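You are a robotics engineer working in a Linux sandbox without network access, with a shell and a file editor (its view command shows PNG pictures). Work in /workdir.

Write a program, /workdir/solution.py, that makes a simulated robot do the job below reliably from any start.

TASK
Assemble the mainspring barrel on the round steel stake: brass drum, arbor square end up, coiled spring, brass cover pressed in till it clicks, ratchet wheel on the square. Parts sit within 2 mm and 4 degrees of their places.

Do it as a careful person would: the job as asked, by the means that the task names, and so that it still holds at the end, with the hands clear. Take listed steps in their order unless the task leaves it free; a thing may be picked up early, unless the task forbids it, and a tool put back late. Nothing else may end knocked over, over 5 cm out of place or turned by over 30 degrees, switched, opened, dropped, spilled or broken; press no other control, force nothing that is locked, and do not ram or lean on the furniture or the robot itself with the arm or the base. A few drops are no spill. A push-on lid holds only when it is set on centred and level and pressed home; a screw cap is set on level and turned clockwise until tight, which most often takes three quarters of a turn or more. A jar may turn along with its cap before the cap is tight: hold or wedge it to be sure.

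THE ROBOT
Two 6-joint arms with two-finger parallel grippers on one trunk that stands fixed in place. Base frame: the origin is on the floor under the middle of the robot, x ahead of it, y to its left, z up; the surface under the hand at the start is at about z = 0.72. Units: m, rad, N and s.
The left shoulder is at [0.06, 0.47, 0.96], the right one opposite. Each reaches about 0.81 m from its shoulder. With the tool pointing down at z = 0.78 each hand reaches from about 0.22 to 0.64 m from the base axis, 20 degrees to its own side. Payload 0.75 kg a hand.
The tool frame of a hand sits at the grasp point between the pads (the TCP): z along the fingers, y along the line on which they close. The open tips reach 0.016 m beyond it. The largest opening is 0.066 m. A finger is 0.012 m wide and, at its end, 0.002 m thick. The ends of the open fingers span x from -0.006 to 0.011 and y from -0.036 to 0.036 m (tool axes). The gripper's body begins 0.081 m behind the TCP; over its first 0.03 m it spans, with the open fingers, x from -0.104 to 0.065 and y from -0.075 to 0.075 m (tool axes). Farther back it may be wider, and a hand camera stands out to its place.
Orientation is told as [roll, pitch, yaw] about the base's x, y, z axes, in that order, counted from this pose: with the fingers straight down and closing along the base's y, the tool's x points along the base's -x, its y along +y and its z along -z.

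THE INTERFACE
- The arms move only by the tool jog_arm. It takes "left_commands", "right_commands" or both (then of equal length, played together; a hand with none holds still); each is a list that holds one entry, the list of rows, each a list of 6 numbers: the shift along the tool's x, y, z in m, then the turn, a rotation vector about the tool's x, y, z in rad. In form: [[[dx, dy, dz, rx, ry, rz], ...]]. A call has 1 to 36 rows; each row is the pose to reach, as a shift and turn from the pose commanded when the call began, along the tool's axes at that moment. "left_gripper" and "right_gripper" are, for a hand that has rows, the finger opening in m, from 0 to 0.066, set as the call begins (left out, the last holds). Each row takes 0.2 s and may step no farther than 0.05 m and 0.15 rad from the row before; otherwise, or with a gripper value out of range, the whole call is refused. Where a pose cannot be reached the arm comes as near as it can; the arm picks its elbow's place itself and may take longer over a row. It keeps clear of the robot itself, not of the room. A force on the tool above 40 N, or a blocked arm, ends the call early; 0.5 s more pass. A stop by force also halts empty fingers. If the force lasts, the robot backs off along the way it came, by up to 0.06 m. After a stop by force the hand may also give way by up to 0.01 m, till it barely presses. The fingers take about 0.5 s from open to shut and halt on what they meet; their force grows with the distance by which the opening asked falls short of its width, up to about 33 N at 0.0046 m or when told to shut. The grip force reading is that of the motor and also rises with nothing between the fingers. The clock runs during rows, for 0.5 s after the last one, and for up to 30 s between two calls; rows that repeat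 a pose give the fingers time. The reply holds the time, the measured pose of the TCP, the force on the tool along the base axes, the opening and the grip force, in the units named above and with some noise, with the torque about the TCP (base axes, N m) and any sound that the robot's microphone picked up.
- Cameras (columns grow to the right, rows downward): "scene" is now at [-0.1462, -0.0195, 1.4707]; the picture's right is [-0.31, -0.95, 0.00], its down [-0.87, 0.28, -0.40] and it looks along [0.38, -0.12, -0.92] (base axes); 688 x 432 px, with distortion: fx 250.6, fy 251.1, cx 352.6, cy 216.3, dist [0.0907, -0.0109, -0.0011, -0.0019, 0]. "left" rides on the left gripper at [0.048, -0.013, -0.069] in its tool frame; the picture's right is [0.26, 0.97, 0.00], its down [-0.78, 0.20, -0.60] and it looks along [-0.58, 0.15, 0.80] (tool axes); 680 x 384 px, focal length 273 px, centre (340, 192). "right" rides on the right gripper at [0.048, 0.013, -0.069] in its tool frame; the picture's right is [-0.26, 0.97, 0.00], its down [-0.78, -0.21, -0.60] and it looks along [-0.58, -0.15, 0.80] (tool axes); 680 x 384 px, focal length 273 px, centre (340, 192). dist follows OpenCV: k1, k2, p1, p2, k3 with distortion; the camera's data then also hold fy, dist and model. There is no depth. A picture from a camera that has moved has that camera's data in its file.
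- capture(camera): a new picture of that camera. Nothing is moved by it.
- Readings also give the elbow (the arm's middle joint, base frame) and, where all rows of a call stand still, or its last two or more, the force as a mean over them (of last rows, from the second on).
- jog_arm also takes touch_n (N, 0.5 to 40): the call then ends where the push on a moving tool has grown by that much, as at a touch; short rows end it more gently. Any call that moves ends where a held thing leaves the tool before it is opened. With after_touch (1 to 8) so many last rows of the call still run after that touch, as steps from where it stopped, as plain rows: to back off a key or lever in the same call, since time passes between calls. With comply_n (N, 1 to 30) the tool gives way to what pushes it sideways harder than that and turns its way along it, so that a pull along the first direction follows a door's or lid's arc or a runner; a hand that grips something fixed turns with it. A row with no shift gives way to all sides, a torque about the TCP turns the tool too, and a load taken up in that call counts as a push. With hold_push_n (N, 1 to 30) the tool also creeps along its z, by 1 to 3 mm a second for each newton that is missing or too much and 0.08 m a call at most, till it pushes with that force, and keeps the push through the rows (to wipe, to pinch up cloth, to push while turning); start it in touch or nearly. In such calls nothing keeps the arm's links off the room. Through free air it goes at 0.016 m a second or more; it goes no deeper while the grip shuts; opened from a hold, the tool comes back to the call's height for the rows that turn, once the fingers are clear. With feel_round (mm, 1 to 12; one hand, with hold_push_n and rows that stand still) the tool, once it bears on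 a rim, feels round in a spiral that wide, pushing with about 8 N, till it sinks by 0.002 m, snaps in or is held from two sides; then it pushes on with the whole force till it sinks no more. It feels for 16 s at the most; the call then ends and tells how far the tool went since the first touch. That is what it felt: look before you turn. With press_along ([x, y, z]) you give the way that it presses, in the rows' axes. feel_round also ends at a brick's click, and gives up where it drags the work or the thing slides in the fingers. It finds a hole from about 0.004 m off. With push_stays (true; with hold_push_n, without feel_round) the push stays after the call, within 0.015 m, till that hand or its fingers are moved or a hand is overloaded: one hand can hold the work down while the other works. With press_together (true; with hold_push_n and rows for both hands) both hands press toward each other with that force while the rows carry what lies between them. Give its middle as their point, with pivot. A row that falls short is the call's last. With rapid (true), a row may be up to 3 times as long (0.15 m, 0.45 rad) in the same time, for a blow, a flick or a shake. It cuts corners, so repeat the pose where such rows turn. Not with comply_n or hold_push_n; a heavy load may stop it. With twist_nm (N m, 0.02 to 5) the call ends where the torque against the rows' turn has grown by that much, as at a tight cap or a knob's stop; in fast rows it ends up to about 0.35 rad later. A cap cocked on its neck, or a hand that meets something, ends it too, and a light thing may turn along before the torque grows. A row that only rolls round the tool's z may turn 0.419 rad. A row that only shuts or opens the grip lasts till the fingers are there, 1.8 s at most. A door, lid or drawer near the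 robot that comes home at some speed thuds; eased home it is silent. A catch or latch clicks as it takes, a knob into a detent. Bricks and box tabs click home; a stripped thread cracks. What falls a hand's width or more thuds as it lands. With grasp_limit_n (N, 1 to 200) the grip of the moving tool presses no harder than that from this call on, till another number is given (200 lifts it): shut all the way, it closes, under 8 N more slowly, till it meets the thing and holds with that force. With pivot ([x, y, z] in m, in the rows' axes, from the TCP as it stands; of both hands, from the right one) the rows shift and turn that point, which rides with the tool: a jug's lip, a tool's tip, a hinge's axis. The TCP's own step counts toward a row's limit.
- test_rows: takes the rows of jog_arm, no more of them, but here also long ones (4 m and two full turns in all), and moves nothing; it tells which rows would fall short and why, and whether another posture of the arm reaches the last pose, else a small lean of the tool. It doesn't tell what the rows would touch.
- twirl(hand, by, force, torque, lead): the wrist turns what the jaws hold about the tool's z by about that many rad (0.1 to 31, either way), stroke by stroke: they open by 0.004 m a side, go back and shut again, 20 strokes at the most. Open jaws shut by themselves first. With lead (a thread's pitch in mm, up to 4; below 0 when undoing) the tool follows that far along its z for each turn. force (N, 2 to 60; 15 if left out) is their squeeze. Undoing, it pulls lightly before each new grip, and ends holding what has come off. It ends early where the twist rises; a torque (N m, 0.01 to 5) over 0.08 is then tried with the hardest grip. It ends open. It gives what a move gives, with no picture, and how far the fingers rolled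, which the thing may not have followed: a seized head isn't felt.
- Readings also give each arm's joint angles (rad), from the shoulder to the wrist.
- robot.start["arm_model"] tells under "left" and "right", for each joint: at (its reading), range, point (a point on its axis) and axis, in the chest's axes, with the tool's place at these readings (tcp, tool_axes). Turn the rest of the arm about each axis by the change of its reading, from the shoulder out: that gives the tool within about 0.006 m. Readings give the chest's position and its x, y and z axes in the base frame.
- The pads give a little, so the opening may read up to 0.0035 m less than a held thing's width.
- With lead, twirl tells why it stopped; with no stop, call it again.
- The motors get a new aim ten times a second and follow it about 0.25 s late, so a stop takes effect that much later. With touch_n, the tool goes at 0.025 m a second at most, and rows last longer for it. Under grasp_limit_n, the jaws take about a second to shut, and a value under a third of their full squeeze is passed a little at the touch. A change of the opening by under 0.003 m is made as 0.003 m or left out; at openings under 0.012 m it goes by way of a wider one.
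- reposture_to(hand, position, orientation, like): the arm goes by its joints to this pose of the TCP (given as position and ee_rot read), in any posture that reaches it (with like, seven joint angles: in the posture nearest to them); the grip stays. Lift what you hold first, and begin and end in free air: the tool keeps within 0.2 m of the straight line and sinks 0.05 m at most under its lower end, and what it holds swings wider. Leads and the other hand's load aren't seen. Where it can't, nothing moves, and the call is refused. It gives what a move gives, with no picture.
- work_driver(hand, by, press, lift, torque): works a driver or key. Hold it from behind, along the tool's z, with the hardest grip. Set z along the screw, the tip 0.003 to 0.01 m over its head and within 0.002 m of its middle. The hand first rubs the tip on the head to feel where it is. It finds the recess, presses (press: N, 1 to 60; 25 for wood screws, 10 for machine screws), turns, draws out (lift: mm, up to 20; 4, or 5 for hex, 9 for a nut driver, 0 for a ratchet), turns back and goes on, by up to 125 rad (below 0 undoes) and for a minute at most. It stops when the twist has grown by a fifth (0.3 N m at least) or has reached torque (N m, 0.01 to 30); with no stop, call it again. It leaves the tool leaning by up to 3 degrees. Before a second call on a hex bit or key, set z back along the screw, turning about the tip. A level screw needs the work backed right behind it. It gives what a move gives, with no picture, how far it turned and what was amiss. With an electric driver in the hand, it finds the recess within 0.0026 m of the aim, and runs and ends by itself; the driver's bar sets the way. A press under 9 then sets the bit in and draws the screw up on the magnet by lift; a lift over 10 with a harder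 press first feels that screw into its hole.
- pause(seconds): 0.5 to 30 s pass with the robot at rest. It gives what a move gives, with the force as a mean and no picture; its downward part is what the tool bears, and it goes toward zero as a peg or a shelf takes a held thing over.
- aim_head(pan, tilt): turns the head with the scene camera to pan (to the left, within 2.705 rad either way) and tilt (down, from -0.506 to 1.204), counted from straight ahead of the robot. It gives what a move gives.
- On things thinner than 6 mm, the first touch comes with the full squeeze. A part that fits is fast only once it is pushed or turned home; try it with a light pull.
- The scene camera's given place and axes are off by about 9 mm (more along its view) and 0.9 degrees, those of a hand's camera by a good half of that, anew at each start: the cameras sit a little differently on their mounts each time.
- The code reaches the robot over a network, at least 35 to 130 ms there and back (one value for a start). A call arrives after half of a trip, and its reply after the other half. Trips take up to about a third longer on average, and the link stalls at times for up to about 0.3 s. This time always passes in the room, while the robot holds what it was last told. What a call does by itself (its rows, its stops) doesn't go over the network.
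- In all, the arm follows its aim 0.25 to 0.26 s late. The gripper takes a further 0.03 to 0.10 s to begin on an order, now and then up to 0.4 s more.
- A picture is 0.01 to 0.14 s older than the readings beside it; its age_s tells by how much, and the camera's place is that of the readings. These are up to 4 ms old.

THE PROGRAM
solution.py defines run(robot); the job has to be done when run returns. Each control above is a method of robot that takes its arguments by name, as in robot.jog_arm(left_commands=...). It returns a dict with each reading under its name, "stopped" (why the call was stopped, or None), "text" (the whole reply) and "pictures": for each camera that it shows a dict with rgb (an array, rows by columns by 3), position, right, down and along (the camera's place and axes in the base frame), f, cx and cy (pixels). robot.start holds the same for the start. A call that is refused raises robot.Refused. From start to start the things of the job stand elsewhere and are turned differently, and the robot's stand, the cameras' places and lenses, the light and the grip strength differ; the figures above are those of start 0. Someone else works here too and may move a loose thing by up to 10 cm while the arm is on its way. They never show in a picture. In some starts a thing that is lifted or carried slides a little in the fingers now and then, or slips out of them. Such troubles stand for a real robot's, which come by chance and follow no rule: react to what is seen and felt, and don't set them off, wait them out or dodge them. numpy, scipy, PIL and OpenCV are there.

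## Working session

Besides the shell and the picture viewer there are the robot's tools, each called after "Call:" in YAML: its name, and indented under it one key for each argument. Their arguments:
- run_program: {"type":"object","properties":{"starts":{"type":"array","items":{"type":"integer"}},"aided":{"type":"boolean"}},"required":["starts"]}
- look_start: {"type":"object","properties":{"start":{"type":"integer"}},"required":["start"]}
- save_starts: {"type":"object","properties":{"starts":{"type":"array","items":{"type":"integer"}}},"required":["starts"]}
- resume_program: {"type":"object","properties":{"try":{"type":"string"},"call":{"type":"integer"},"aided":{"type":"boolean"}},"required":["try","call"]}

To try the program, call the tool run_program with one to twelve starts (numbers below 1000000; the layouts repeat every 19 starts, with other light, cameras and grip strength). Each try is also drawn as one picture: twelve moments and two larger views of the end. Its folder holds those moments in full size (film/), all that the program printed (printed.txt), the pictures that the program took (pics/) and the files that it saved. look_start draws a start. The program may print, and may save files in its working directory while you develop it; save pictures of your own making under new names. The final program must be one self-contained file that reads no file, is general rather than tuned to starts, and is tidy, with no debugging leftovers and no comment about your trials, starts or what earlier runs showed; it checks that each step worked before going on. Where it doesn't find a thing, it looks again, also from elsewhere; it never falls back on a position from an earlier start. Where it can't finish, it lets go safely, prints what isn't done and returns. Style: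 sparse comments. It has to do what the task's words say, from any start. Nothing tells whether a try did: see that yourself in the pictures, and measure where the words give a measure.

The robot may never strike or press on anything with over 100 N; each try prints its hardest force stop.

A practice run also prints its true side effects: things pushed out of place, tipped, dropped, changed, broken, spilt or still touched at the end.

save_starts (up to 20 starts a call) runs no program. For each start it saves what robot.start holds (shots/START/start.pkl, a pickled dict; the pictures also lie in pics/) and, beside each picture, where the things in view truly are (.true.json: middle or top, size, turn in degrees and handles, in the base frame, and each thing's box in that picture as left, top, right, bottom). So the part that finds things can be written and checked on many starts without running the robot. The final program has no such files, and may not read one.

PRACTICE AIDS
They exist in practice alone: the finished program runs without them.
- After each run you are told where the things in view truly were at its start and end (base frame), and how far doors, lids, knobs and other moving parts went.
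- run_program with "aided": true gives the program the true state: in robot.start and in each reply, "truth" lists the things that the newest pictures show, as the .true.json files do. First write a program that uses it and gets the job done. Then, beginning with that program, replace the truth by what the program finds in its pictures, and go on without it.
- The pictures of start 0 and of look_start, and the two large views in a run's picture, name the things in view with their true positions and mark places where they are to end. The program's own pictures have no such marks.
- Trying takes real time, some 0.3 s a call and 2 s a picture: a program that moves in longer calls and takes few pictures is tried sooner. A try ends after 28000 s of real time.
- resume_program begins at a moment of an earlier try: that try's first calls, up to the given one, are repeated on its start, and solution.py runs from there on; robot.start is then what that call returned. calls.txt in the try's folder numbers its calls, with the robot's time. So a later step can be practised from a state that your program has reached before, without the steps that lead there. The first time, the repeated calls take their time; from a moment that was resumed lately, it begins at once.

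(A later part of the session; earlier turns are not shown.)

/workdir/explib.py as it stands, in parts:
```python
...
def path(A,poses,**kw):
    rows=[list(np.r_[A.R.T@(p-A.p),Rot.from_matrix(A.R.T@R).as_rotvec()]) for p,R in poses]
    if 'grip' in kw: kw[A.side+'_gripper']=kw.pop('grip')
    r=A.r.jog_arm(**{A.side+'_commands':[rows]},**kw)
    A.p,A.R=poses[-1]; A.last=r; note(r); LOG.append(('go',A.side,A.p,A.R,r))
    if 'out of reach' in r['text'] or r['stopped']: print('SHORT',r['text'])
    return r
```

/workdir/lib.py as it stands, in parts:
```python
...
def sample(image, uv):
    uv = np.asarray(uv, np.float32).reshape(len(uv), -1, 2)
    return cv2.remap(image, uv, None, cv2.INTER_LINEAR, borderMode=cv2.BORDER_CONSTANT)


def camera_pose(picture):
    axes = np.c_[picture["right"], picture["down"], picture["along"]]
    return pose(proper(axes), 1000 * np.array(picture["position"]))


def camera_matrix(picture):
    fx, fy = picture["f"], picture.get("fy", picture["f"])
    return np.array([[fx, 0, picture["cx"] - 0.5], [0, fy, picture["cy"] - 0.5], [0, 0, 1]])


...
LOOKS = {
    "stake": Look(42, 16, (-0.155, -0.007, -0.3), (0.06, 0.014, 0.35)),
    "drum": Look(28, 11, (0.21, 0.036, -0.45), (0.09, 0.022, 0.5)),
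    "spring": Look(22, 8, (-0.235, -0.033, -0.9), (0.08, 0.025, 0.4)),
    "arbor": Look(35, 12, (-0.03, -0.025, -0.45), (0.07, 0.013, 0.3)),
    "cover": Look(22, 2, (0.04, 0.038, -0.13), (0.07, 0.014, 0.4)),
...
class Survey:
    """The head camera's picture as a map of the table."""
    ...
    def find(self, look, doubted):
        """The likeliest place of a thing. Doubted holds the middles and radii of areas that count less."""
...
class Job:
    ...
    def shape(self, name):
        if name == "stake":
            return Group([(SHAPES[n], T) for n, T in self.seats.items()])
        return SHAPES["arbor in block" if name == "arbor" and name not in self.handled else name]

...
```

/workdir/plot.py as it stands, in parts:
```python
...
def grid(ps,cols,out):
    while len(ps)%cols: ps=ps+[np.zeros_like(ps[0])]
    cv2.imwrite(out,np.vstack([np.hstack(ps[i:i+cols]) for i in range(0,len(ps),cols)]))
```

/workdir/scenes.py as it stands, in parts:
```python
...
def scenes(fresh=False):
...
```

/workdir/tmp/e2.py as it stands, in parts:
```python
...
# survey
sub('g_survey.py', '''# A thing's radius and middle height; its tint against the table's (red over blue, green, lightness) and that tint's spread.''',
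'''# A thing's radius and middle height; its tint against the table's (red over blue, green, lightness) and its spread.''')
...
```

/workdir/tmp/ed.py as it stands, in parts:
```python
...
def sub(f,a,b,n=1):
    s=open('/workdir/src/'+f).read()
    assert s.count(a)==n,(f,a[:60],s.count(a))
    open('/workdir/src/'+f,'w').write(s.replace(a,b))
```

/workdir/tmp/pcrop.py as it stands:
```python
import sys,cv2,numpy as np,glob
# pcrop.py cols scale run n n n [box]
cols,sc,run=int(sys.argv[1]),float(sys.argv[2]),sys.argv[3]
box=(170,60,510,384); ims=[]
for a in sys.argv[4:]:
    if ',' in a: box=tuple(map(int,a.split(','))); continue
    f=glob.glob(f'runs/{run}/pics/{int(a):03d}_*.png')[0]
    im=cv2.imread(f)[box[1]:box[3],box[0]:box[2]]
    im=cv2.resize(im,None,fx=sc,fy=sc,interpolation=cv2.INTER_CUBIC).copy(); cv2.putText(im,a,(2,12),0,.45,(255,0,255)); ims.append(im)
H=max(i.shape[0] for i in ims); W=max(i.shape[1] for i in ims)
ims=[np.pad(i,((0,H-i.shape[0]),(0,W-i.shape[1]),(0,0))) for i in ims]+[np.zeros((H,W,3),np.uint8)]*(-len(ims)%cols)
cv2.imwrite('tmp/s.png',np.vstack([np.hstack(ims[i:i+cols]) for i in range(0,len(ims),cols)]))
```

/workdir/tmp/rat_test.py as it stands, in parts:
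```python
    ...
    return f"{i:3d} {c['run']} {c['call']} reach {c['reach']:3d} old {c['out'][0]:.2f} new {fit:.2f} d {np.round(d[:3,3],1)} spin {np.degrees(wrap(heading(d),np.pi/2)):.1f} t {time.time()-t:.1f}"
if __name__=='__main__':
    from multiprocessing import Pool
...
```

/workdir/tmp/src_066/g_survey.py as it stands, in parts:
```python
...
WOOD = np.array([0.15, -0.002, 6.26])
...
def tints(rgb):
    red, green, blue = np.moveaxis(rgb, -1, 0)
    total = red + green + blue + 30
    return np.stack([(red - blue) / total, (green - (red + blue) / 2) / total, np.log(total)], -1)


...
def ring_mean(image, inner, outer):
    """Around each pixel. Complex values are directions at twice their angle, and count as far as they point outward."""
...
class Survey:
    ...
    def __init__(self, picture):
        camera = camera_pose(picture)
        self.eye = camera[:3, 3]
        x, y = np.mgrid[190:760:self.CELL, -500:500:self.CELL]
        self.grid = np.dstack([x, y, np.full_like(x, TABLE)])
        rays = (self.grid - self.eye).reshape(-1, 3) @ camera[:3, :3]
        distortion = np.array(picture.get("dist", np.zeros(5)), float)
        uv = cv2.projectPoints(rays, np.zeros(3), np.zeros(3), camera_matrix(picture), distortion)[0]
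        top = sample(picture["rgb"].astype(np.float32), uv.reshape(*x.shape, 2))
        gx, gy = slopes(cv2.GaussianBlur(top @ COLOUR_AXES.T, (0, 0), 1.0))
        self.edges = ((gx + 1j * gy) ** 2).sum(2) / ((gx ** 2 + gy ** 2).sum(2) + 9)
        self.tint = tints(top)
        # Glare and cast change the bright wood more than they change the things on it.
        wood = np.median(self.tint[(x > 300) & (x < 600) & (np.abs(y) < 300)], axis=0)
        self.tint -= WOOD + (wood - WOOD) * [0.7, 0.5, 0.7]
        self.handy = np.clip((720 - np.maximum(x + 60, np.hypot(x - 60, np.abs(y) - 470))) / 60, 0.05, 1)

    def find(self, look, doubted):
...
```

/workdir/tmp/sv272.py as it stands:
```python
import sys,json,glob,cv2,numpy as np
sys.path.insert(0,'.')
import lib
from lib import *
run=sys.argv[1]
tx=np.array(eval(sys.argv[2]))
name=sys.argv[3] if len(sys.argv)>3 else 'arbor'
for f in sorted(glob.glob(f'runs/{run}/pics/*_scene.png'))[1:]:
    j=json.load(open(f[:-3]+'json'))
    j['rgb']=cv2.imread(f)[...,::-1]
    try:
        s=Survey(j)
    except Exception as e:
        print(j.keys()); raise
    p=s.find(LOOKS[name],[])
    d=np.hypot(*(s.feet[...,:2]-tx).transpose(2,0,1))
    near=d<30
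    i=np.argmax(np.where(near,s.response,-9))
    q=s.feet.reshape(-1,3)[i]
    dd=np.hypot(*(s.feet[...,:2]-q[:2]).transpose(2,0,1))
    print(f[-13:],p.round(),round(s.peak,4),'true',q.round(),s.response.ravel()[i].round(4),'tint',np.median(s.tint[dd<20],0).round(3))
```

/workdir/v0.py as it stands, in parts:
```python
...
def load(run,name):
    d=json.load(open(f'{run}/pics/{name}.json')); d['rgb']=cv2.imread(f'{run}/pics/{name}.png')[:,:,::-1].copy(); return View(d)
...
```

View /workdir/tmp/s.png

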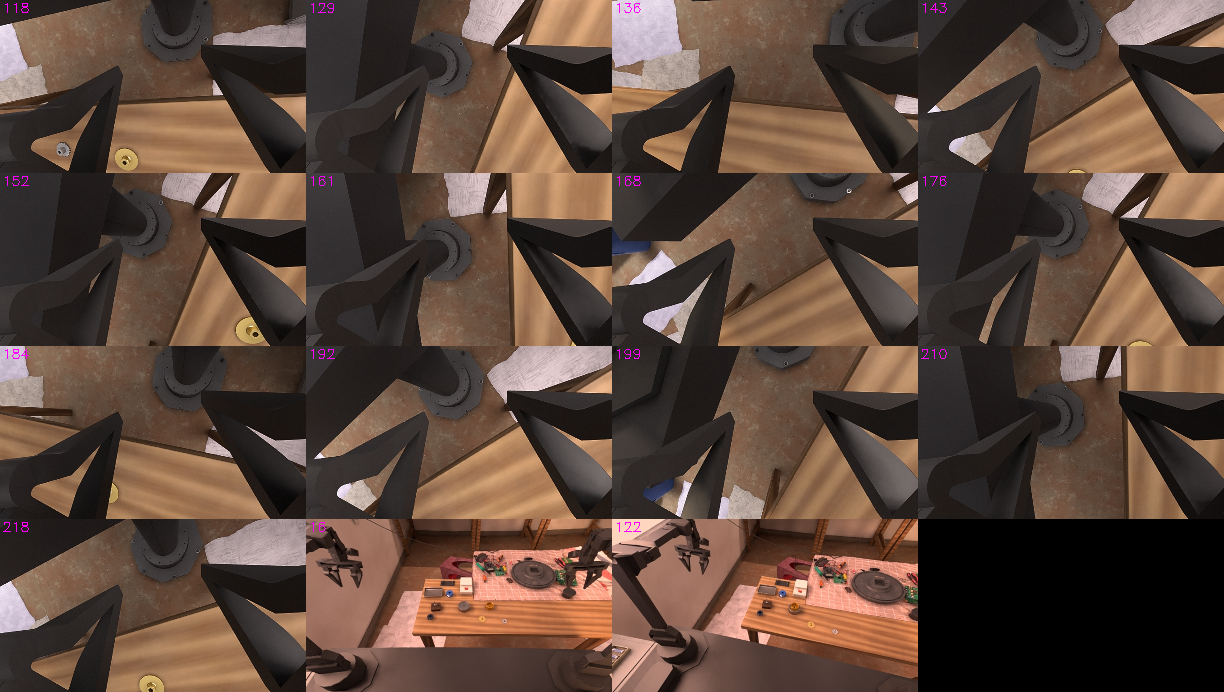

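```bash
cd /workdir; ls shots | tr '\n' ' '; ls tmp | tr '\n' ' '; ls shots/0 shots/0/pics 2>/dev/null; cat shots/0/pics/000_scene.true.json | head -c 1500; nproc
```

```text
0 1 10 100 101 102 103 104 105 106 107 108 109 11 110 111 112 113 114 115 116 117 118 119 12 13 14 15 16 17 18 2 240 3 4 5 6 7 8 9 a.png a.py b.png bund.py bund2.py c_arbor.pkl c_arbor.png c_cover.pkl c_cover.png c_drum.pkl c_drum.png c_ratchet.pkl c_ratchet.png c_spring.pkl c_spring.png c_stake.pkl c_stake.png cal.pkl cal.py close.py clut.py cover.png drop_cfg.py drum.png drumps.pkl dump_rec.py e1.py e2.py e3.py e4.py e5.py ed.py entst.py f.png far.py final_a.py final_b.py final_c.py fing.pkl fing.py fing2.py h.png held.pkl lag1.py lagdata.pkl lagdata.py m.png m0.png m12.png m18.png m6.png mid_cfg.py mkset.py mkstack.py mm.py o.txt p.png pcrop.py prst.py pushed.py r1.py r2.py r3.py r4.py r5.py r6.py rat_dbg.py rat_test.py ratchet_cases.pkl reach2.py reg.py rel.py res_cfg.py s.png s2.png same.py scenes.pkl slips.py sol_dev.py sol_drop.py sol_giveup.py sol_mid.py sol_peek.py sol_res.py sprchk.pkl sprchk.py sprheld.pkl sprheld.py spring.png src_027 src_034 src_038 src_045 src_046 src_048 src_057 src_059 src_064 src_066 st.py stack.pkl stake.png surv.pkl sv272.py t.py t1.py t2.py t3.py t4.py t5.py t6.py t7.py t79.py t85.py t_ho.py t_lean.py t_tr.py tload.py trims.npy tstack.py tstack2.py tstack3.py tstack4.py tstack5.py tstack6.py unused.py v200.py w.py wide.pkl yawst.py shots/0:
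pics
start.pkl

shots/0/pics:
000_left.json
000_left.png
000_left.true.json
000_right.json
000_right.png
000_right.true.json
000_scene.json
000_scene.png
000_scene.true.json
{"time_s": 0.0, "things": [{"name": "toothed barrel drum", "centre": [0.315, 0.176, 0.731], "size": [0.06, 0.06, 0.023], "yaw": 76.0, "tilt": 0, "foot_top_z": [0.72, 0.743], "box": [243, 191, 263, 209]}, {"name": "barrel arbor", "centre": [0.405, 0.2, 0.758], "size": [0.014, 0.014, 0.057], "yaw": -85.0, "tilt": 0, "foot_top_z": [0.73, 0.787], "box": [233, 169, 242, 179]}, {"name": "coiled mainspring", "centre": [0.44, 0.11, 0.727], "size": [0.042, 0.042, 0.015], "yaw": 66.0, "tilt": 0, "foot_top_z": [0.72, 0.735], "box": [260, 159, 273, 171]}, {"name": "ratchet wheel", "centre": [0.32, -0.096, 0.726], "size": [0.033, 0.033, 0.011], "yaw": 10.0, "tilt": 0, "foot_top_z": [0.72, 0.731], "box": [328, 175, 338, 184]}, {"name": "barrel cover", "centre": [0.33, -0.326, 0.725], "size": [0.047, 0.047, 0.011], "yaw": 128.0, "tilt": 0, "foot_top_z": [0.72, 0.731], "box": [387, 155, 400, 166]}, {"name": "arbor block", "centre": [0.405, 0.2, 0.731], "size": [0.06, 0.06, 0.022], "yaw": -85.0, "tilt": 0, "foot_top_z": [0.72, 0.742], "box": [228, 167, 253, 191]}, {"name": "round steel stake", "centre": [0.42, 0.0, 0.735], "size": [0.08, 0.08, 0.03], "yaw": -90.0, "tilt": 0, "foot_top_z": [0.72, 0.75], "box": [286, 148, 311, 173]}, {"name": "solder reel", "centre": [0.545, 0.105, 0.732], "size": [0.052, 0.052, 0.024], "yaw": 90.0, "tilt": 0, "foot_top_z": [0.72, 0.744], "box": [253, 132, 270, 149]}, {"name": "socket switch", "centre": [0.578, -0.016, 0.751], "moves": "turns", "axis": [-1.0, 02
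```

```bash
cd /workdir; cat runs/067_start273/printed.txt; ls runs/067_start273/pics | grep png | tail -8
```

```text
Trying again, because the left arm stopped short: stopped in row 7 (left hand): the held thing left the tool; the commanded pose is now the measured one.
Trying again, because the stake was not seen past the part.
Trying again, because the cover is not in its place.
The barrel is assembled.
339_left.png
342_left.png
345_left.png
347_left.png
359_left.png
362_left.png
364_left.png
388_left.png
```

```bash
cd /workdir; python3 tmp/pcrop.py 3 1.6 067_start273 220,110,480,384 347 359 388; cp tmp/s.png tmp/s2.png; cat tmp/v200.py; python3 - <<'E'
import pickle
d=pickle.load(open('tmp/surv.pkl','rb')); print(type(d),len(d))
d=pickle.load(open('tmp/scenes.pkl','rb')); print(type(d),len(d)); x=d[0] if isinstance(d,list) else next(iter(d.items())); print([type(a) for a in x])
E
ls runs/*/pics/*_scene.png | grep -v 000_ | wc -l
```

```text
import sys,json,pickle,cv2,numpy as np
sys.path.insert(0,'/workdir')
from lib import *
from viz import draw,sheet
np.set_printoptions(precision=2,suppress=True,linewidth=200)
R=pickle.load(open('runs/049_start200/rec.pkl','rb'))
class F: pass
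r=F(); r.start=R['start']
h=Hand(r,'left')
def pic(n,run='048_start200'):
    j=json.load(open(f'runs/{run}/pics/{n:03d}_left.json')); p=dict(r.start['pictures']['left']); 
    for k in ('position','right','down','along'): p[k]=j[k]
    p['rgb']=cv2.imread(f'runs/{run}/pics/{n:03d}_left.png')[...,::-1]; return p
h.calibrate([(View(pic(0)),66),(View(pic(5)),40),(View(pic(7)),66)])
h.cargo='arbor'; h.width=12.4
h.held=inv(pose(rot([0,.55,0]),(2.3,0.6,23.2)))
ims=[]
for n in (100,104,108):
    p=pic(n); h.picture=lambda:View(p)
    h.tool=camera_pose(p)@h.nominal@inv(TIPS)
    view=h.look()
    res=[]
    for k in range(6):
        T0=h.tips@h.held@spun(k*np.pi/12)
        res.append(recognise(view,'arbor',SHAPES['arbor'],T0,4,4,0.04))
    for fit,T in sorted(res,key=lambda x:-x[0])[:3]:
        H=inv(h.tips)@T
        print(n,'fit %.2f'%fit,inv(H)[:3,3],'tilt',np.degrees(np.arcsin(H[:2,2])),'foot',H[:3,3],'spin %.0f'%np.degrees(heading(H)))
    fit,T=best(res); h.held=inv(h.tips)@T
    items=[(SHAPES['arbor'],T)]
    if n>100:
        G=Group([(SHAPES['stake'],np.eye(4)),(SHAPES['drum'],lifted(26))])
        v2=view.without(view.silhouette(SHAPES['arbor'],T))
        fit,S=recognise(v2,'stake',G,inv(h.camera)@pose(p=(521,-3,720)),45,10,0.07)
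        print('  stake',fit,(h.camera@S)[:3,3],'arbor foot in stake',(inv(S)@T)[:3,3],'tilt',np.degrees((inv(S)@T)[:2,2]))
        items.append((G,S))
    ims.append(draw(view,items,420,str(n)))
sheet(ims,3,'tmp/s.png')
<class 'list'> 1728
<class 'list'> 97
[<class 'str'>, <class 'dict'>, <class 'dict'>]
547
```

View /workdir/tmp/s2.png

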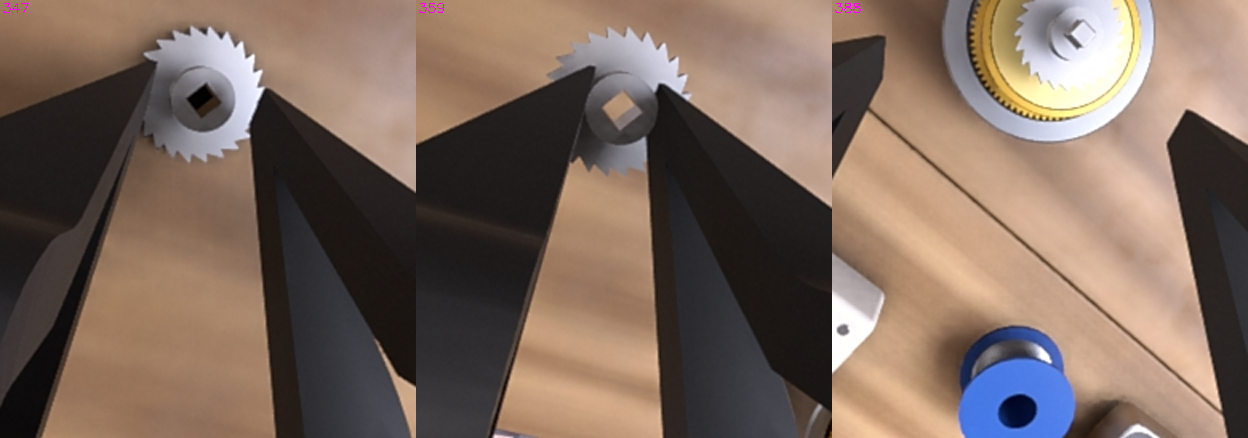

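```bash
cd /workdir; python3 tmp/pcrop.py 3 2.6 067_start273 270,50,440,220 388 $(ls runs/067_start273/pics | grep png | tail -13 | head -5 | cut -c1-3 | tr '\n' ' '); grep -il click runs/067_start273/*.txt; grep -n "" runs/067_start273/calls.txt | tail -3
```

```text
343:343 515.0 s jog_arm
344:344 515.2 s capture
345:345 523.2 s jog_arm
```

View /workdir/tmp/s.png

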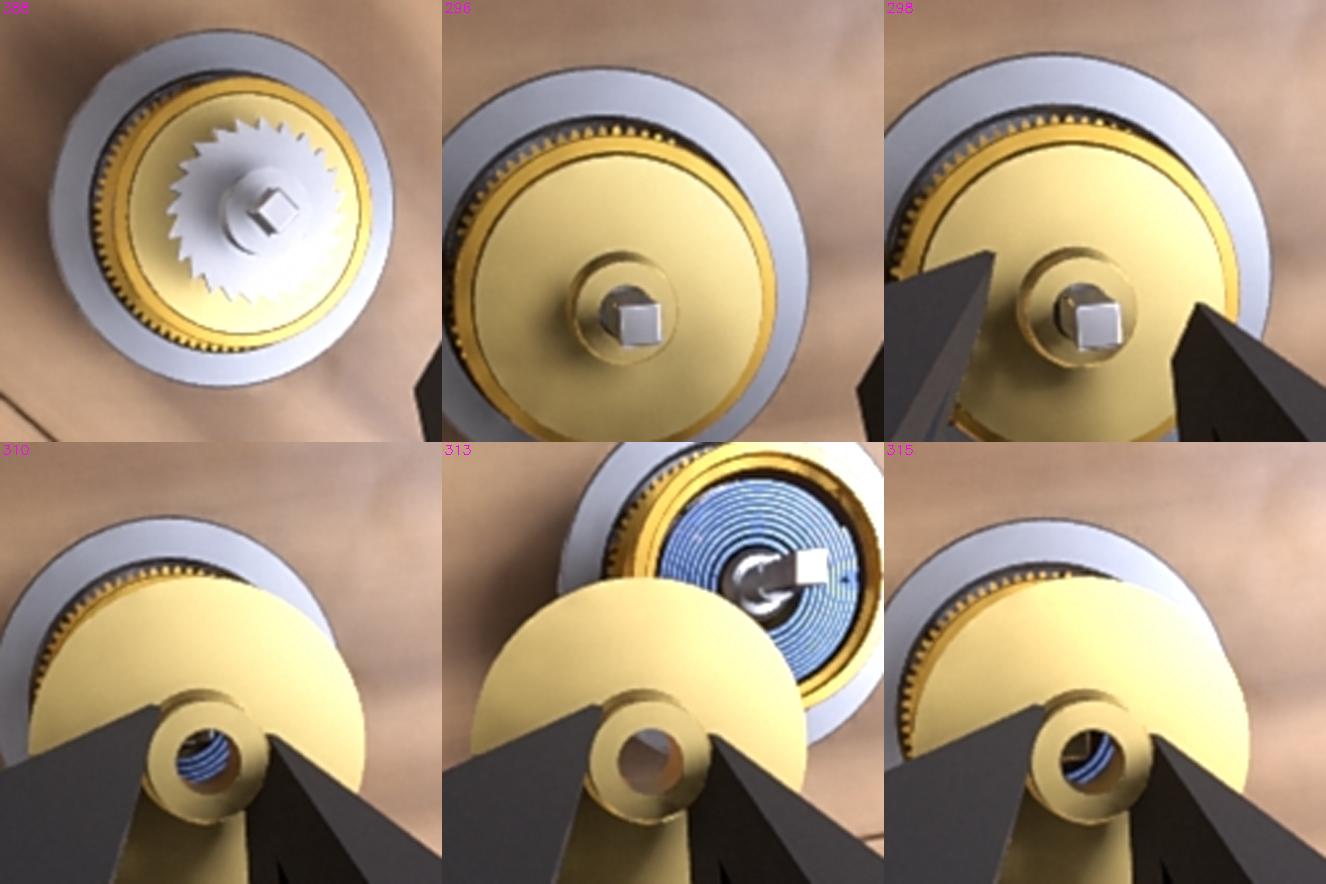

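```bash
cd /workdir; cat > tmp/svall.py <<'E'
import sys,json,glob,cv2,re,pickle,numpy as np
sys.path.insert(0,'.')
import lib
from lib import *
from multiprocessing import Pool
NAMES={'toothed barrel drum':'drum','barrel arbor':'arbor','coiled mainspring':'spring','ratchet wheel':'ratchet','barrel cover':'cover','round steel stake':'stake'}
truth={}
for d in glob.glob('shots/*'):
    n=int(d.split('/')[1])
    for f in glob.glob(d+'/pics/*.true.json'):
        for t in json.load(open(f))['things']:
            if t['name'] in NAMES: truth.setdefault(n%19,{}).setdefault(NAMES[t['name']],{})[n]=np.array(t['centre'][:2])*1000
files={}
for d in sorted(glob.glob('runs/*_start*')):
    fs=[f for f in sorted(glob.glob(d+'/pics/*_scene.png')) if 8<int(f.split('/')[-1][:3])<25]
    if fs and int(d[5:8])>=20: files[int(d.split('start')[1])]=fs[0]
def one(n):
    f=files[n]; j=json.load(open(f[:-3]+'json')); j['rgb']=cv2.imread(f)[...,::-1]
    s=Survey(j); out=[]; found=[]
    T=truth[n%19]
    for name in ("stake","drum","spring","arbor","cover","ratchet"):
        p=s.find(LOOKS[name],found)
        if name not in T: found.append((p,25+.5*LOOKS[name].radius)); continue
        tx=np.median(list(T[name].values()),0)
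        d=np.hypot(*(s.feet[...,:2]-tx).transpose(2,0,1))
        i=np.argmax(np.where(d<50,s.response,-9)); q=s.feet.reshape(-1,3)[i]
        dd=np.hypot(*(s.feet[...,:2]-q[:2]).transpose(2,0,1))
        k=np.argmax(np.where(dd>60,s.response,-9))
        out.append((n,name,s.response.ravel()[i]/max(s.response.ravel()[k],1e-9),s.feet.reshape(-1,3)[k][:2],q[:2],f))
        found.append((p,25+.5*LOOKS[name].radius))
    return out
if __name__=='__main__':
    cv2.setNumThreads(1)
    print({k:len(v) for k,v in truth.items()},len(files))
    with Pool(4) as P: R=sum(P.map(one,sorted(files)),[])
    pickle.dump(R,open('tmp/svall.pkl','wb'))
    for name in NAMES.values():
        r=sorted([x for x in R if x[1]==name],key=lambda x:x[2])
        v=np.array([x[2] for x in r])
        print(name,len(r),'<1:',(v<1).sum(),'<1.5:',(v<1.5).sum(),'<2:',(v<2).sum(),'median %.1f'%np.median(v))
        for x in r[:5]: print('    ',x[0],x[0]%19,'%.2f'%x[2],x[3].round(),x[4].round())
E
nproc; time python3 tmp/svall.py
```

```text
2
{3: 6, 13: 6, 7: 6, 11: 6, 8: 6, 5: 6, 17: 6, 18: 6, 9: 6, 2: 6, 6: 6, 14: 6, 10: 6, 4: 6, 16: 6, 0: 6, 1: 6, 15: 6, 12: 6} 204
drum 204 <1: 0 <1.5: 1 <2: 3 median 10.1
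     85 9 1.44 [ 408. -118.] [408. 175.]
     47 9 1.82 [ 390. -126.] [388. 156.]
     154 2 1.87 [ 528. -128.] [416. 345.]
     78 2 2.42 [ 513. -144.] [410. 325.]
     269 3 2.58 [ 471. -187.] [308. 173.]
arbor 204 <1: 1 <1.5: 5 <2: 11 median 6.7
     272 6 0.67 [238. -18.] [494. 185.]
     138 5 1.13 [264.  49.] [482. 268.]
     90 14 1.34 [260.  96.] [474. 274.]
     124 10 1.43 [244.  93.] [402. 207.]
     265 18 1.50 [258. 128.] [407. 262.]
spring 204 <1: 0 <1.5: 0 <2: 0 median 10.8
     250 3 3.86 [575. 212.] [359. -16.]
     221 12 4.55 [594. 148.] [ 345. -218.]
     69 12 4.67 [571. 156.] [ 335. -202.]
     237 9 5.32 [571. 148.] [339. 253.]
     83 7 5.68 [489. 251.] [ 298. -115.]
ratchet 204 <1: 1 <1.5: 4 <2: 4 median 7.9
     85 9 0.93 [410. 363.] [480. 153.]
     250 3 1.01 [549. 223.] [478. -64.]
     138 5 1.17 [619. 211.] [502. -12.]
     269 3 1.49 [541. 221.] [470. -64.]
     126 12 2.15 [585. 145.] [382. -72.]
cover 204 <1: 2 <1.5: 2 <2: 3 median 49.8
     47 9 0.82 [381. -38.] [ 397. -126.]
     138 5 0.93 [476.  20.] [411. -48.]
     250 3 1.98 [333. -72.] [ 486. -190.]
     269 3 2.12 [325. -64.] [ 480. -190.]
     85 9 2.59 [524. 201.] [ 419. -114.]
stake 204 <1: 0 <1.5: 0 <2: 0 median 5.6
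     49 11 2.77 [577. 260.] [452.  18.]
     96 1 2.94 [530. 200.] [405.   6.]
     255 8 2.97 [573. 170.] [440. -25.]
     65 8 3.06 [546. 206.] [414.  10.]
     201 11 3.13 [595. 225.] [475. -14.]
real	0m48.258s
user	1m29.588s
sys	0m4.471s
```

```bash
cd /workdir; cp -r src tmp/src_067 2>/dev/null; python3 - <<'E'
import sys
sys.path.insert(0,'tmp')
from ed import sub
sub('g_survey.py','''        self.tint -= WOOD + (wood - WOOD) * [0.7, 0.5, 0.7]
        self.handy = np.clip((720 - np.maximum(x + 60, np.hypot(x - 60, np.abs(y) - 470))) / 60, 0.05, 1)
''','''        wooden = ring_mean((np.abs(self.tint - wood) < [0.08, 0.015, 0.35]).all(2).astype(np.float32), 20, 35)
        self.wooden = wooden  #dev
        self.tint -= WOOD + (wood - WOOD) * [0.7, 0.5, 0.7]
        self.handy = np.clip((720 - np.maximum(x + 60, np.hypot(x - 60, np.abs(y) - 470))) / 60, 0.05, 1)
        self.handy *= np.clip(wooden / 0.4, 0.1, 1)
''')
E
python3 build.py; cat > tmp/woodv.py <<'E'
import sys; sys.path.insert(0,'tmp')
from svall import *
ims=[]
for n in map(int,sys.argv[1:]):
    f=files[n]; j=json.load(open(f[:-3]+'json')); j['rgb']=cv2.imread(f)[...,::-1]
    s=Survey(j)
    camera=camera_pose(j)
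    rays=(s.grid-s.eye).reshape(-1,3)@camera[:3,:3]
    uv=cv2.projectPoints(rays,np.zeros(3),np.zeros(3),camera_matrix(j),np.array(j['dist'],float))[0]
    top=sample(j['rgb'].astype(np.float32),uv.reshape(*s.grid.shape[:2],2))
    t=tints(top); x,y=s.grid[...,0],s.grid[...,1]
    wood=np.median(t[(x>300)&(x<600)&(np.abs(y)<300)],axis=0)
    m=(np.abs(t-wood)<[0.08,0.015,0.35]).all(2)
    g=lambda a:np.dstack([np.clip(a*255,0,255)]*3)
    ims.append(np.hstack([top[...,::-1],g(m*1.),g(s.wooden)])[::-1].astype(np.uint8))
cv2.imwrite('tmp/s.png',cv2.resize(np.vstack(ims),None,fx=.7,fy=.7,interpolation=cv2.INTER_AREA))
E
python3 tmp/woodv.py 272 138 85 47 250; python3 tmp/svall.py
```

```text
{3: 6, 13: 6, 7: 6, 11: 6, 8: 6, 5: 6, 17: 6, 18: 6, 9: 6, 2: 6, 6: 6, 14: 6, 10: 6, 4: 6, 16: 6, 0: 6, 1: 6, 15: 6, 12: 6} 204
drum 204 <1: 0 <1.5: 2 <2: 3 median 10.1
     47 9 1.42 [ 390. -126.] [388. 156.]
     85 9 1.44 [ 408. -118.] [408. 175.]
     154 2 1.87 [ 528. -128.] [416. 345.]
     78 2 2.42 [ 513. -144.] [410. 325.]
     269 3 2.58 [ 471. -187.] [308. 173.]
arbor 204 <1: 1 <1.5: 1 <2: 9 median 8.9
     272 6 0.76 [238.  16.] [494. 185.]
     59 2 1.55 [274. 146.] [628. 370.]
     90 14 1.60 [260.  96.] [474. 274.]
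     135 2 1.64 [274. 132.] [628. 341.]
     124 10 1.65 [244.  93.] [402. 207.]
spring 204 <1: 0 <1.5: 0 <2: 0 median 10.9
     250 3 3.86 [575. 212.] [359. -16.]
     221 12 4.55 [594. 148.] [ 345. -218.]
     69 12 4.67 [571. 156.] [ 335. -202.]
     237 9 5.32 [571. 148.] [339. 253.]
     83 7 5.68 [489. 251.] [ 298. -115.]
ratchet 204 <1: 0 <1.5: 3 <2: 4 median 8.2
     85 9 1.00 [545. 177.] [480. 153.]
     250 3 1.01 [549. 223.] [478. -64.]
     269 3 1.49 [541. 221.] [470. -64.]
     138 5 1.76 [ 601. -297.] [502. -12.]
     126 12 2.15 [585. 145.] [382. -72.]
cover 204 <1: 2 <1.5: 2 <2: 3 median 51.0
     47 9 0.93 [381. -38.] [ 397. -126.]
     138 5 0.93 [476.  20.] [411. -48.]
     250 3 1.98 [333. -72.] [ 486. -190.]
     269 3 2.12 [325. -64.] [ 480. -190.]
     85 9 2.59 [524. 201.] [ 419. -114.]
stake 204 <1: 0 <1.5: 0 <2: 0 median 6.9
     49 11 2.82 [577. 213.] [452.  18.]
     255 8 2.97 [573. 170.] [440. -25.]
     258 11 3.14 [585. 184.] [463. -10.]
     96 1 3.14 [530. 194.] [405.   6.]
     65 8 3.17 [546. 204.] [414.  10.]
```

View /workdir/tmp/s.png

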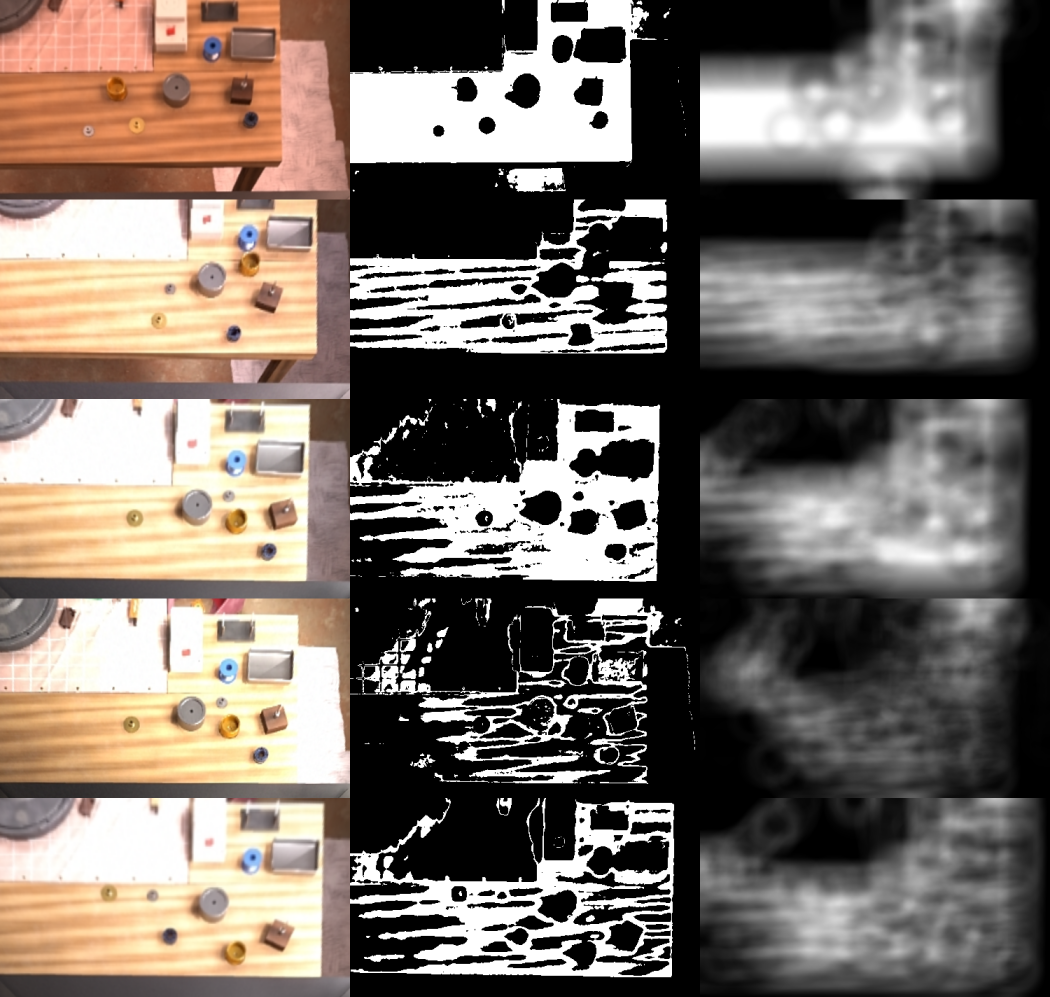

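```bash
cd /workdir; cp tmp/src_066/g_survey.py src/g_survey.py; python3 build.py; cat > tmp/edge.py <<'E'
import sys; sys.path.insert(0,'tmp')
from svall import *
import matplotlib; matplotlib.use('Agg')
E
cat > tmp/edge.py <<'E'
import sys; sys.path.insert(0,'tmp')
from svall import *
P=[]
for n in sorted(files):
    f=files[n]; j=json.load(open(f[:-3]+'json')); j['rgb']=cv2.imread(f)[...,::-1]
    s=Survey(j); x,y=s.grid[...,0],s.grid[...,1]
    wood=np.median(s.tint[(x>300)&(x<600)&(np.abs(y)<300)],axis=0)
    P.append((n%19,n,np.median(s.tint[:,np.abs(y[0])<300,2],axis=1)-wood[2]))
P.sort(key=lambda p:p[:2])
A=np.array([p[2] for p in P]); pickle.dump(P,open('tmp/edge.pkl','wb'))
im=np.clip((A+1)*170,0,255).astype(np.uint8)
im=np.dstack([im]*3); im[A<-0.3,2]=200
cv2.imwrite('tmp/s.png',cv2.resize(im,None,fx=4,fy=4,interpolation=cv2.INTER_NEAREST))
E
python3 tmp/edge.py
```

```text
(no output)
```

View /workdir/tmp/s.png

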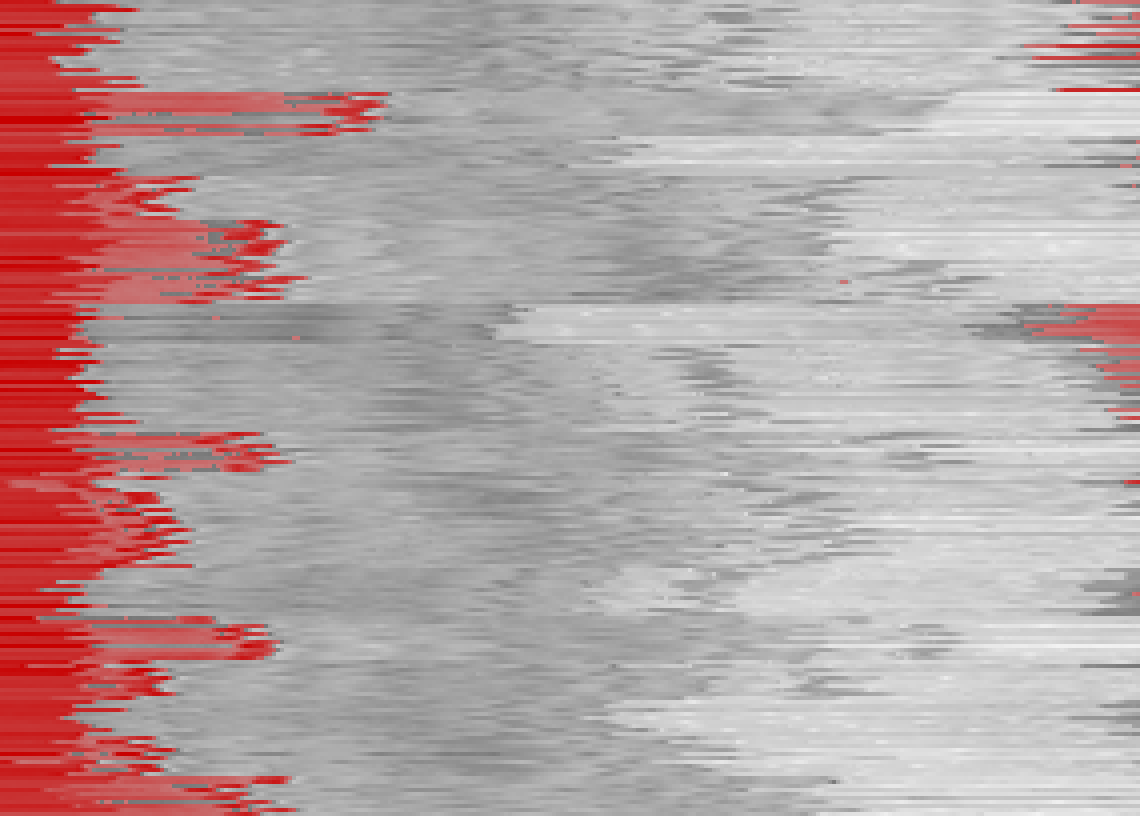

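```bash
cd /workdir; python3 - <<'E'
import pickle,numpy as np
P=pickle.load(open('tmp/edge.pkl','rb'))
for L in range(19):
    rows=[p for p in P if p[0]==L]
    out=[]
    for th in (-0.35,-0.45):
        e=[190+2*np.max(np.nonzero(np.r_[True,p[2][:130]<th])[0]) for p in rows]
        out.append((min(e),max(e)))
    step=[190+2*np.argmax(p[2][4:134]-p[2][:130]) for p in rows]
    print(L,out,(min(step),max(step)),'darkest wood %.2f'%min(p[2][(out[0][1]-190)//2+3:130].min() for p in rows))
E
python3 - <<'E'
import sys
sys.path.insert(0,'/workdir/tmp')
from ed import sub
sub('g_survey.py','''        self.tint -= WOOD + (wood - WOOD) * [0.7, 0.5, 0.7]
        self.handy = np.clip((720 - np.maximum(x + 60, np.hypot(x - 60, np.abs(y) - 470))) / 60, 0.05, 1)
''','''        dark = np.median(self.tint[:, np.abs(y[0]) < 300, 2], axis=1) < wood[2] - 0.4
        self.tint -= WOOD + (wood - WOOD) * [0.7, 0.5, 0.7]
        self.handy = np.clip((720 - np.maximum(x + 60, np.hypot(x - 60, np.abs(y) - 470))) / 60, 0.05, 1)
        # The floor shows dark in front of the table's edge.
        self.handy[x <= x[dark & (x[:, 0] < 450)].max(initial=0)] *= 0.1
''')
E
python3 build.py; python3 tmp/svall.py; python3 tmp/sv272.py 067_start272 520,190 | head -5
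```

```text
0 [(np.int64(208), np.int64(260)), (np.int64(208), np.int64(258))] (np.int64(202), np.int64(254)) darkest wood -0.27
1 [(np.int64(214), np.int64(262)), (np.int64(214), np.int64(260))] (np.int64(210), np.int64(256)) darkest wood -0.25
2 [(np.int64(358), np.int64(384)), (np.int64(358), np.int64(384))] (np.int64(226), np.int64(378)) darkest wood -0.21
3 [(np.int64(214), np.int64(254)), (np.int64(214), np.int64(252))] (np.int64(210), np.int64(246)) darkest wood -0.17
4 [(np.int64(258), np.int64(290)), (np.int64(256), np.int64(290))] (np.int64(252), np.int64(284)) darkest wood -0.14
5 [(np.int64(320), np.int64(334)), (np.int64(320), np.int64(332))] (np.int64(316), np.int64(330)) darkest wood -0.10
6 [(np.int64(296), np.int64(342)), (np.int64(296), np.int64(342))] (np.int64(292), np.int64(338)) darkest wood -0.07
7 [(np.int64(226), np.int64(248)), (np.int64(226), np.int64(242))] (np.int64(220), np.int64(234)) darkest wood -0.31
8 [(np.int64(218), np.int64(242)), (np.int64(216), np.int64(242))] (np.int64(212), np.int64(238)) darkest wood -0.19
9 [(np.int64(216), np.int64(258)), (np.int64(214), np.int64(258))] (np.int64(210), np.int64(254)) darkest wood -0.23
10 [(np.int64(302), np.int64(336)), (np.int64(302), np.int64(334))] (np.int64(220), np.int64(330)) darkest wood -0.18
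11 [(np.int64(236), np.int64(276)), (np.int64(234), np.int64(276))] (np.int64(232), np.int64(272)) darkest wood -0.22
12 [(np.int64(256), np.int64(286)), (np.int64(256), np.int64(286))] (np.int64(252), np.int64(280)) darkest wood -0.17
13 [(np.int64(210), np.int64(242)), (np.int64(210), np.int64(240))] (np.int64(204), np.int64(234)) darkest wood -0.24
14 [(np.int64(296), np.int64(330)), (np.int64(296), np.int64(328))] (np.int64(202), np.int64(324)) darkest wood -0.15
15 [(np.int64(242), np.int64(278)), (np.int64(240), np.int64(276))] (np.int64(236), np.int64(272)) darkest wood -0.19
16 [(np.int64(220), np.int64(254)), (np.int64(220), np.int64(252))] (np.int64(216), np.int64(248)) darkest wood -0.17
17 [(np.int64(238), np.int64(278)), (np.int64(238), np.int64(278))] (np.int64(232), np.int64(274)) darkest wood -0.26
18 [(np.int64(298), np.int64(338)), (np.int64(298), np.int64(338))] (np.int64(294), np.int64(332)) darkest wood -0.15
{3: 6, 13: 6, 7: 6, 11: 6, 8: 6, 5: 6, 17: 6, 18: 6, 9: 6, 2: 6, 6: 6, 14: 6, 10: 6, 4: 6, 16: 6, 0: 6, 1: 6, 15: 6, 12: 6} 204
drum 204 <1: 0 <1.5: 1 <2: 3 median 10.1
     85 9 1.44 [ 408. -118.] [408. 175.]
     47 9 1.82 [ 390. -126.] [388. 156.]
     154 2 1.87 [ 528. -128.] [416. 345.]
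     78 2 2.42 [ 513. -144.] [410. 325.]
     269 3 2.58 [ 471. -187.] [308. 173.]
arbor 204 <1: 0 <1.5: 1 <2: 4 median 8.7
     272 6 1.22 [518. 463.] [494. 185.]
     85 9 1.86 [591. 449.] [425. 307.]
     138 5 1.95 [480. -31.] [482. 268.]
     250 3 1.97 [595. 451.] [366. 291.]
     177 6 2.29 [415. 490.] [547. 191.]
spring 204 <1: 0 <1.5: 0 <2: 0 median 10.9
     250 3 3.86 [575. 212.] [359. -16.]
     221 12 4.55 [594. 148.] [ 345. -218.]
     69 12 4.67 [571. 156.] [ 335. -202.]
     237 9 5.32 [571. 148.] [339. 253.]
     83 7 5.68 [489. 251.] [ 298. -115.]
ratchet 204 <1: 1 <1.5: 4 <2: 4 median 8.0
     85 9 0.93 [410. 363.] [480. 153.]
     250 3 1.01 [549. 223.] [478. -64.]
     138 5 1.17 [619. 211.] [502. -12.]
     269 3 1.49 [541. 221.] [470. -64.]
     126 12 2.15 [585. 145.] [382. -72.]
cover 204 <1: 2 <1.5: 2 <2: 3 median 49.8
     47 9 0.82 [381. -38.] [ 397. -126.]
     138 5 0.93 [476.  20.] [411. -48.]
     250 3 1.98 [333. -72.] [ 486. -190.]
     269 3 2.12 [325. -64.] [ 480. -190.]
     85 9 2.59 [524. 201.] [ 419. -114.]
stake 204 <1: 0 <1.5: 0 <2: 0 median 5.6
     49 11 2.77 [577. 260.] [452.  18.]
     96 1 2.94 [530. 200.] [405.   6.]
     255 8 2.97 [573. 170.] [440. -25.]
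     65 8 3.06 [546. 206.] [414.  10.]
     201 11 3.13 [595. 225.] [475. -14.]
016_scene.png [494. 185. 720.] 0.0397 true [494. 185. 720.] 0.0397 tint [ 0.   -0.04 -0.75]
122_scene.png [407. 197. 720.] 0.0409 true [492. 181. 720.] 0.0403 tint [ 0.   -0.04 -0.75]
133_scene.png [413. 201. 720.] 0.041 true [496. 187. 720.] 0.0396 tint [ 0.   -0.04 -0.78]
140_scene.png [496. 187. 720.] 0.0422 true [496. 187. 720.] 0.0422 tint [ 0.   -0.04 -0.76]
147_scene.png [407. 197. 720.] 0.0392 true [492. 181. 720.] 0.0381 tint [ 0.   -0.04 -0.77]
```

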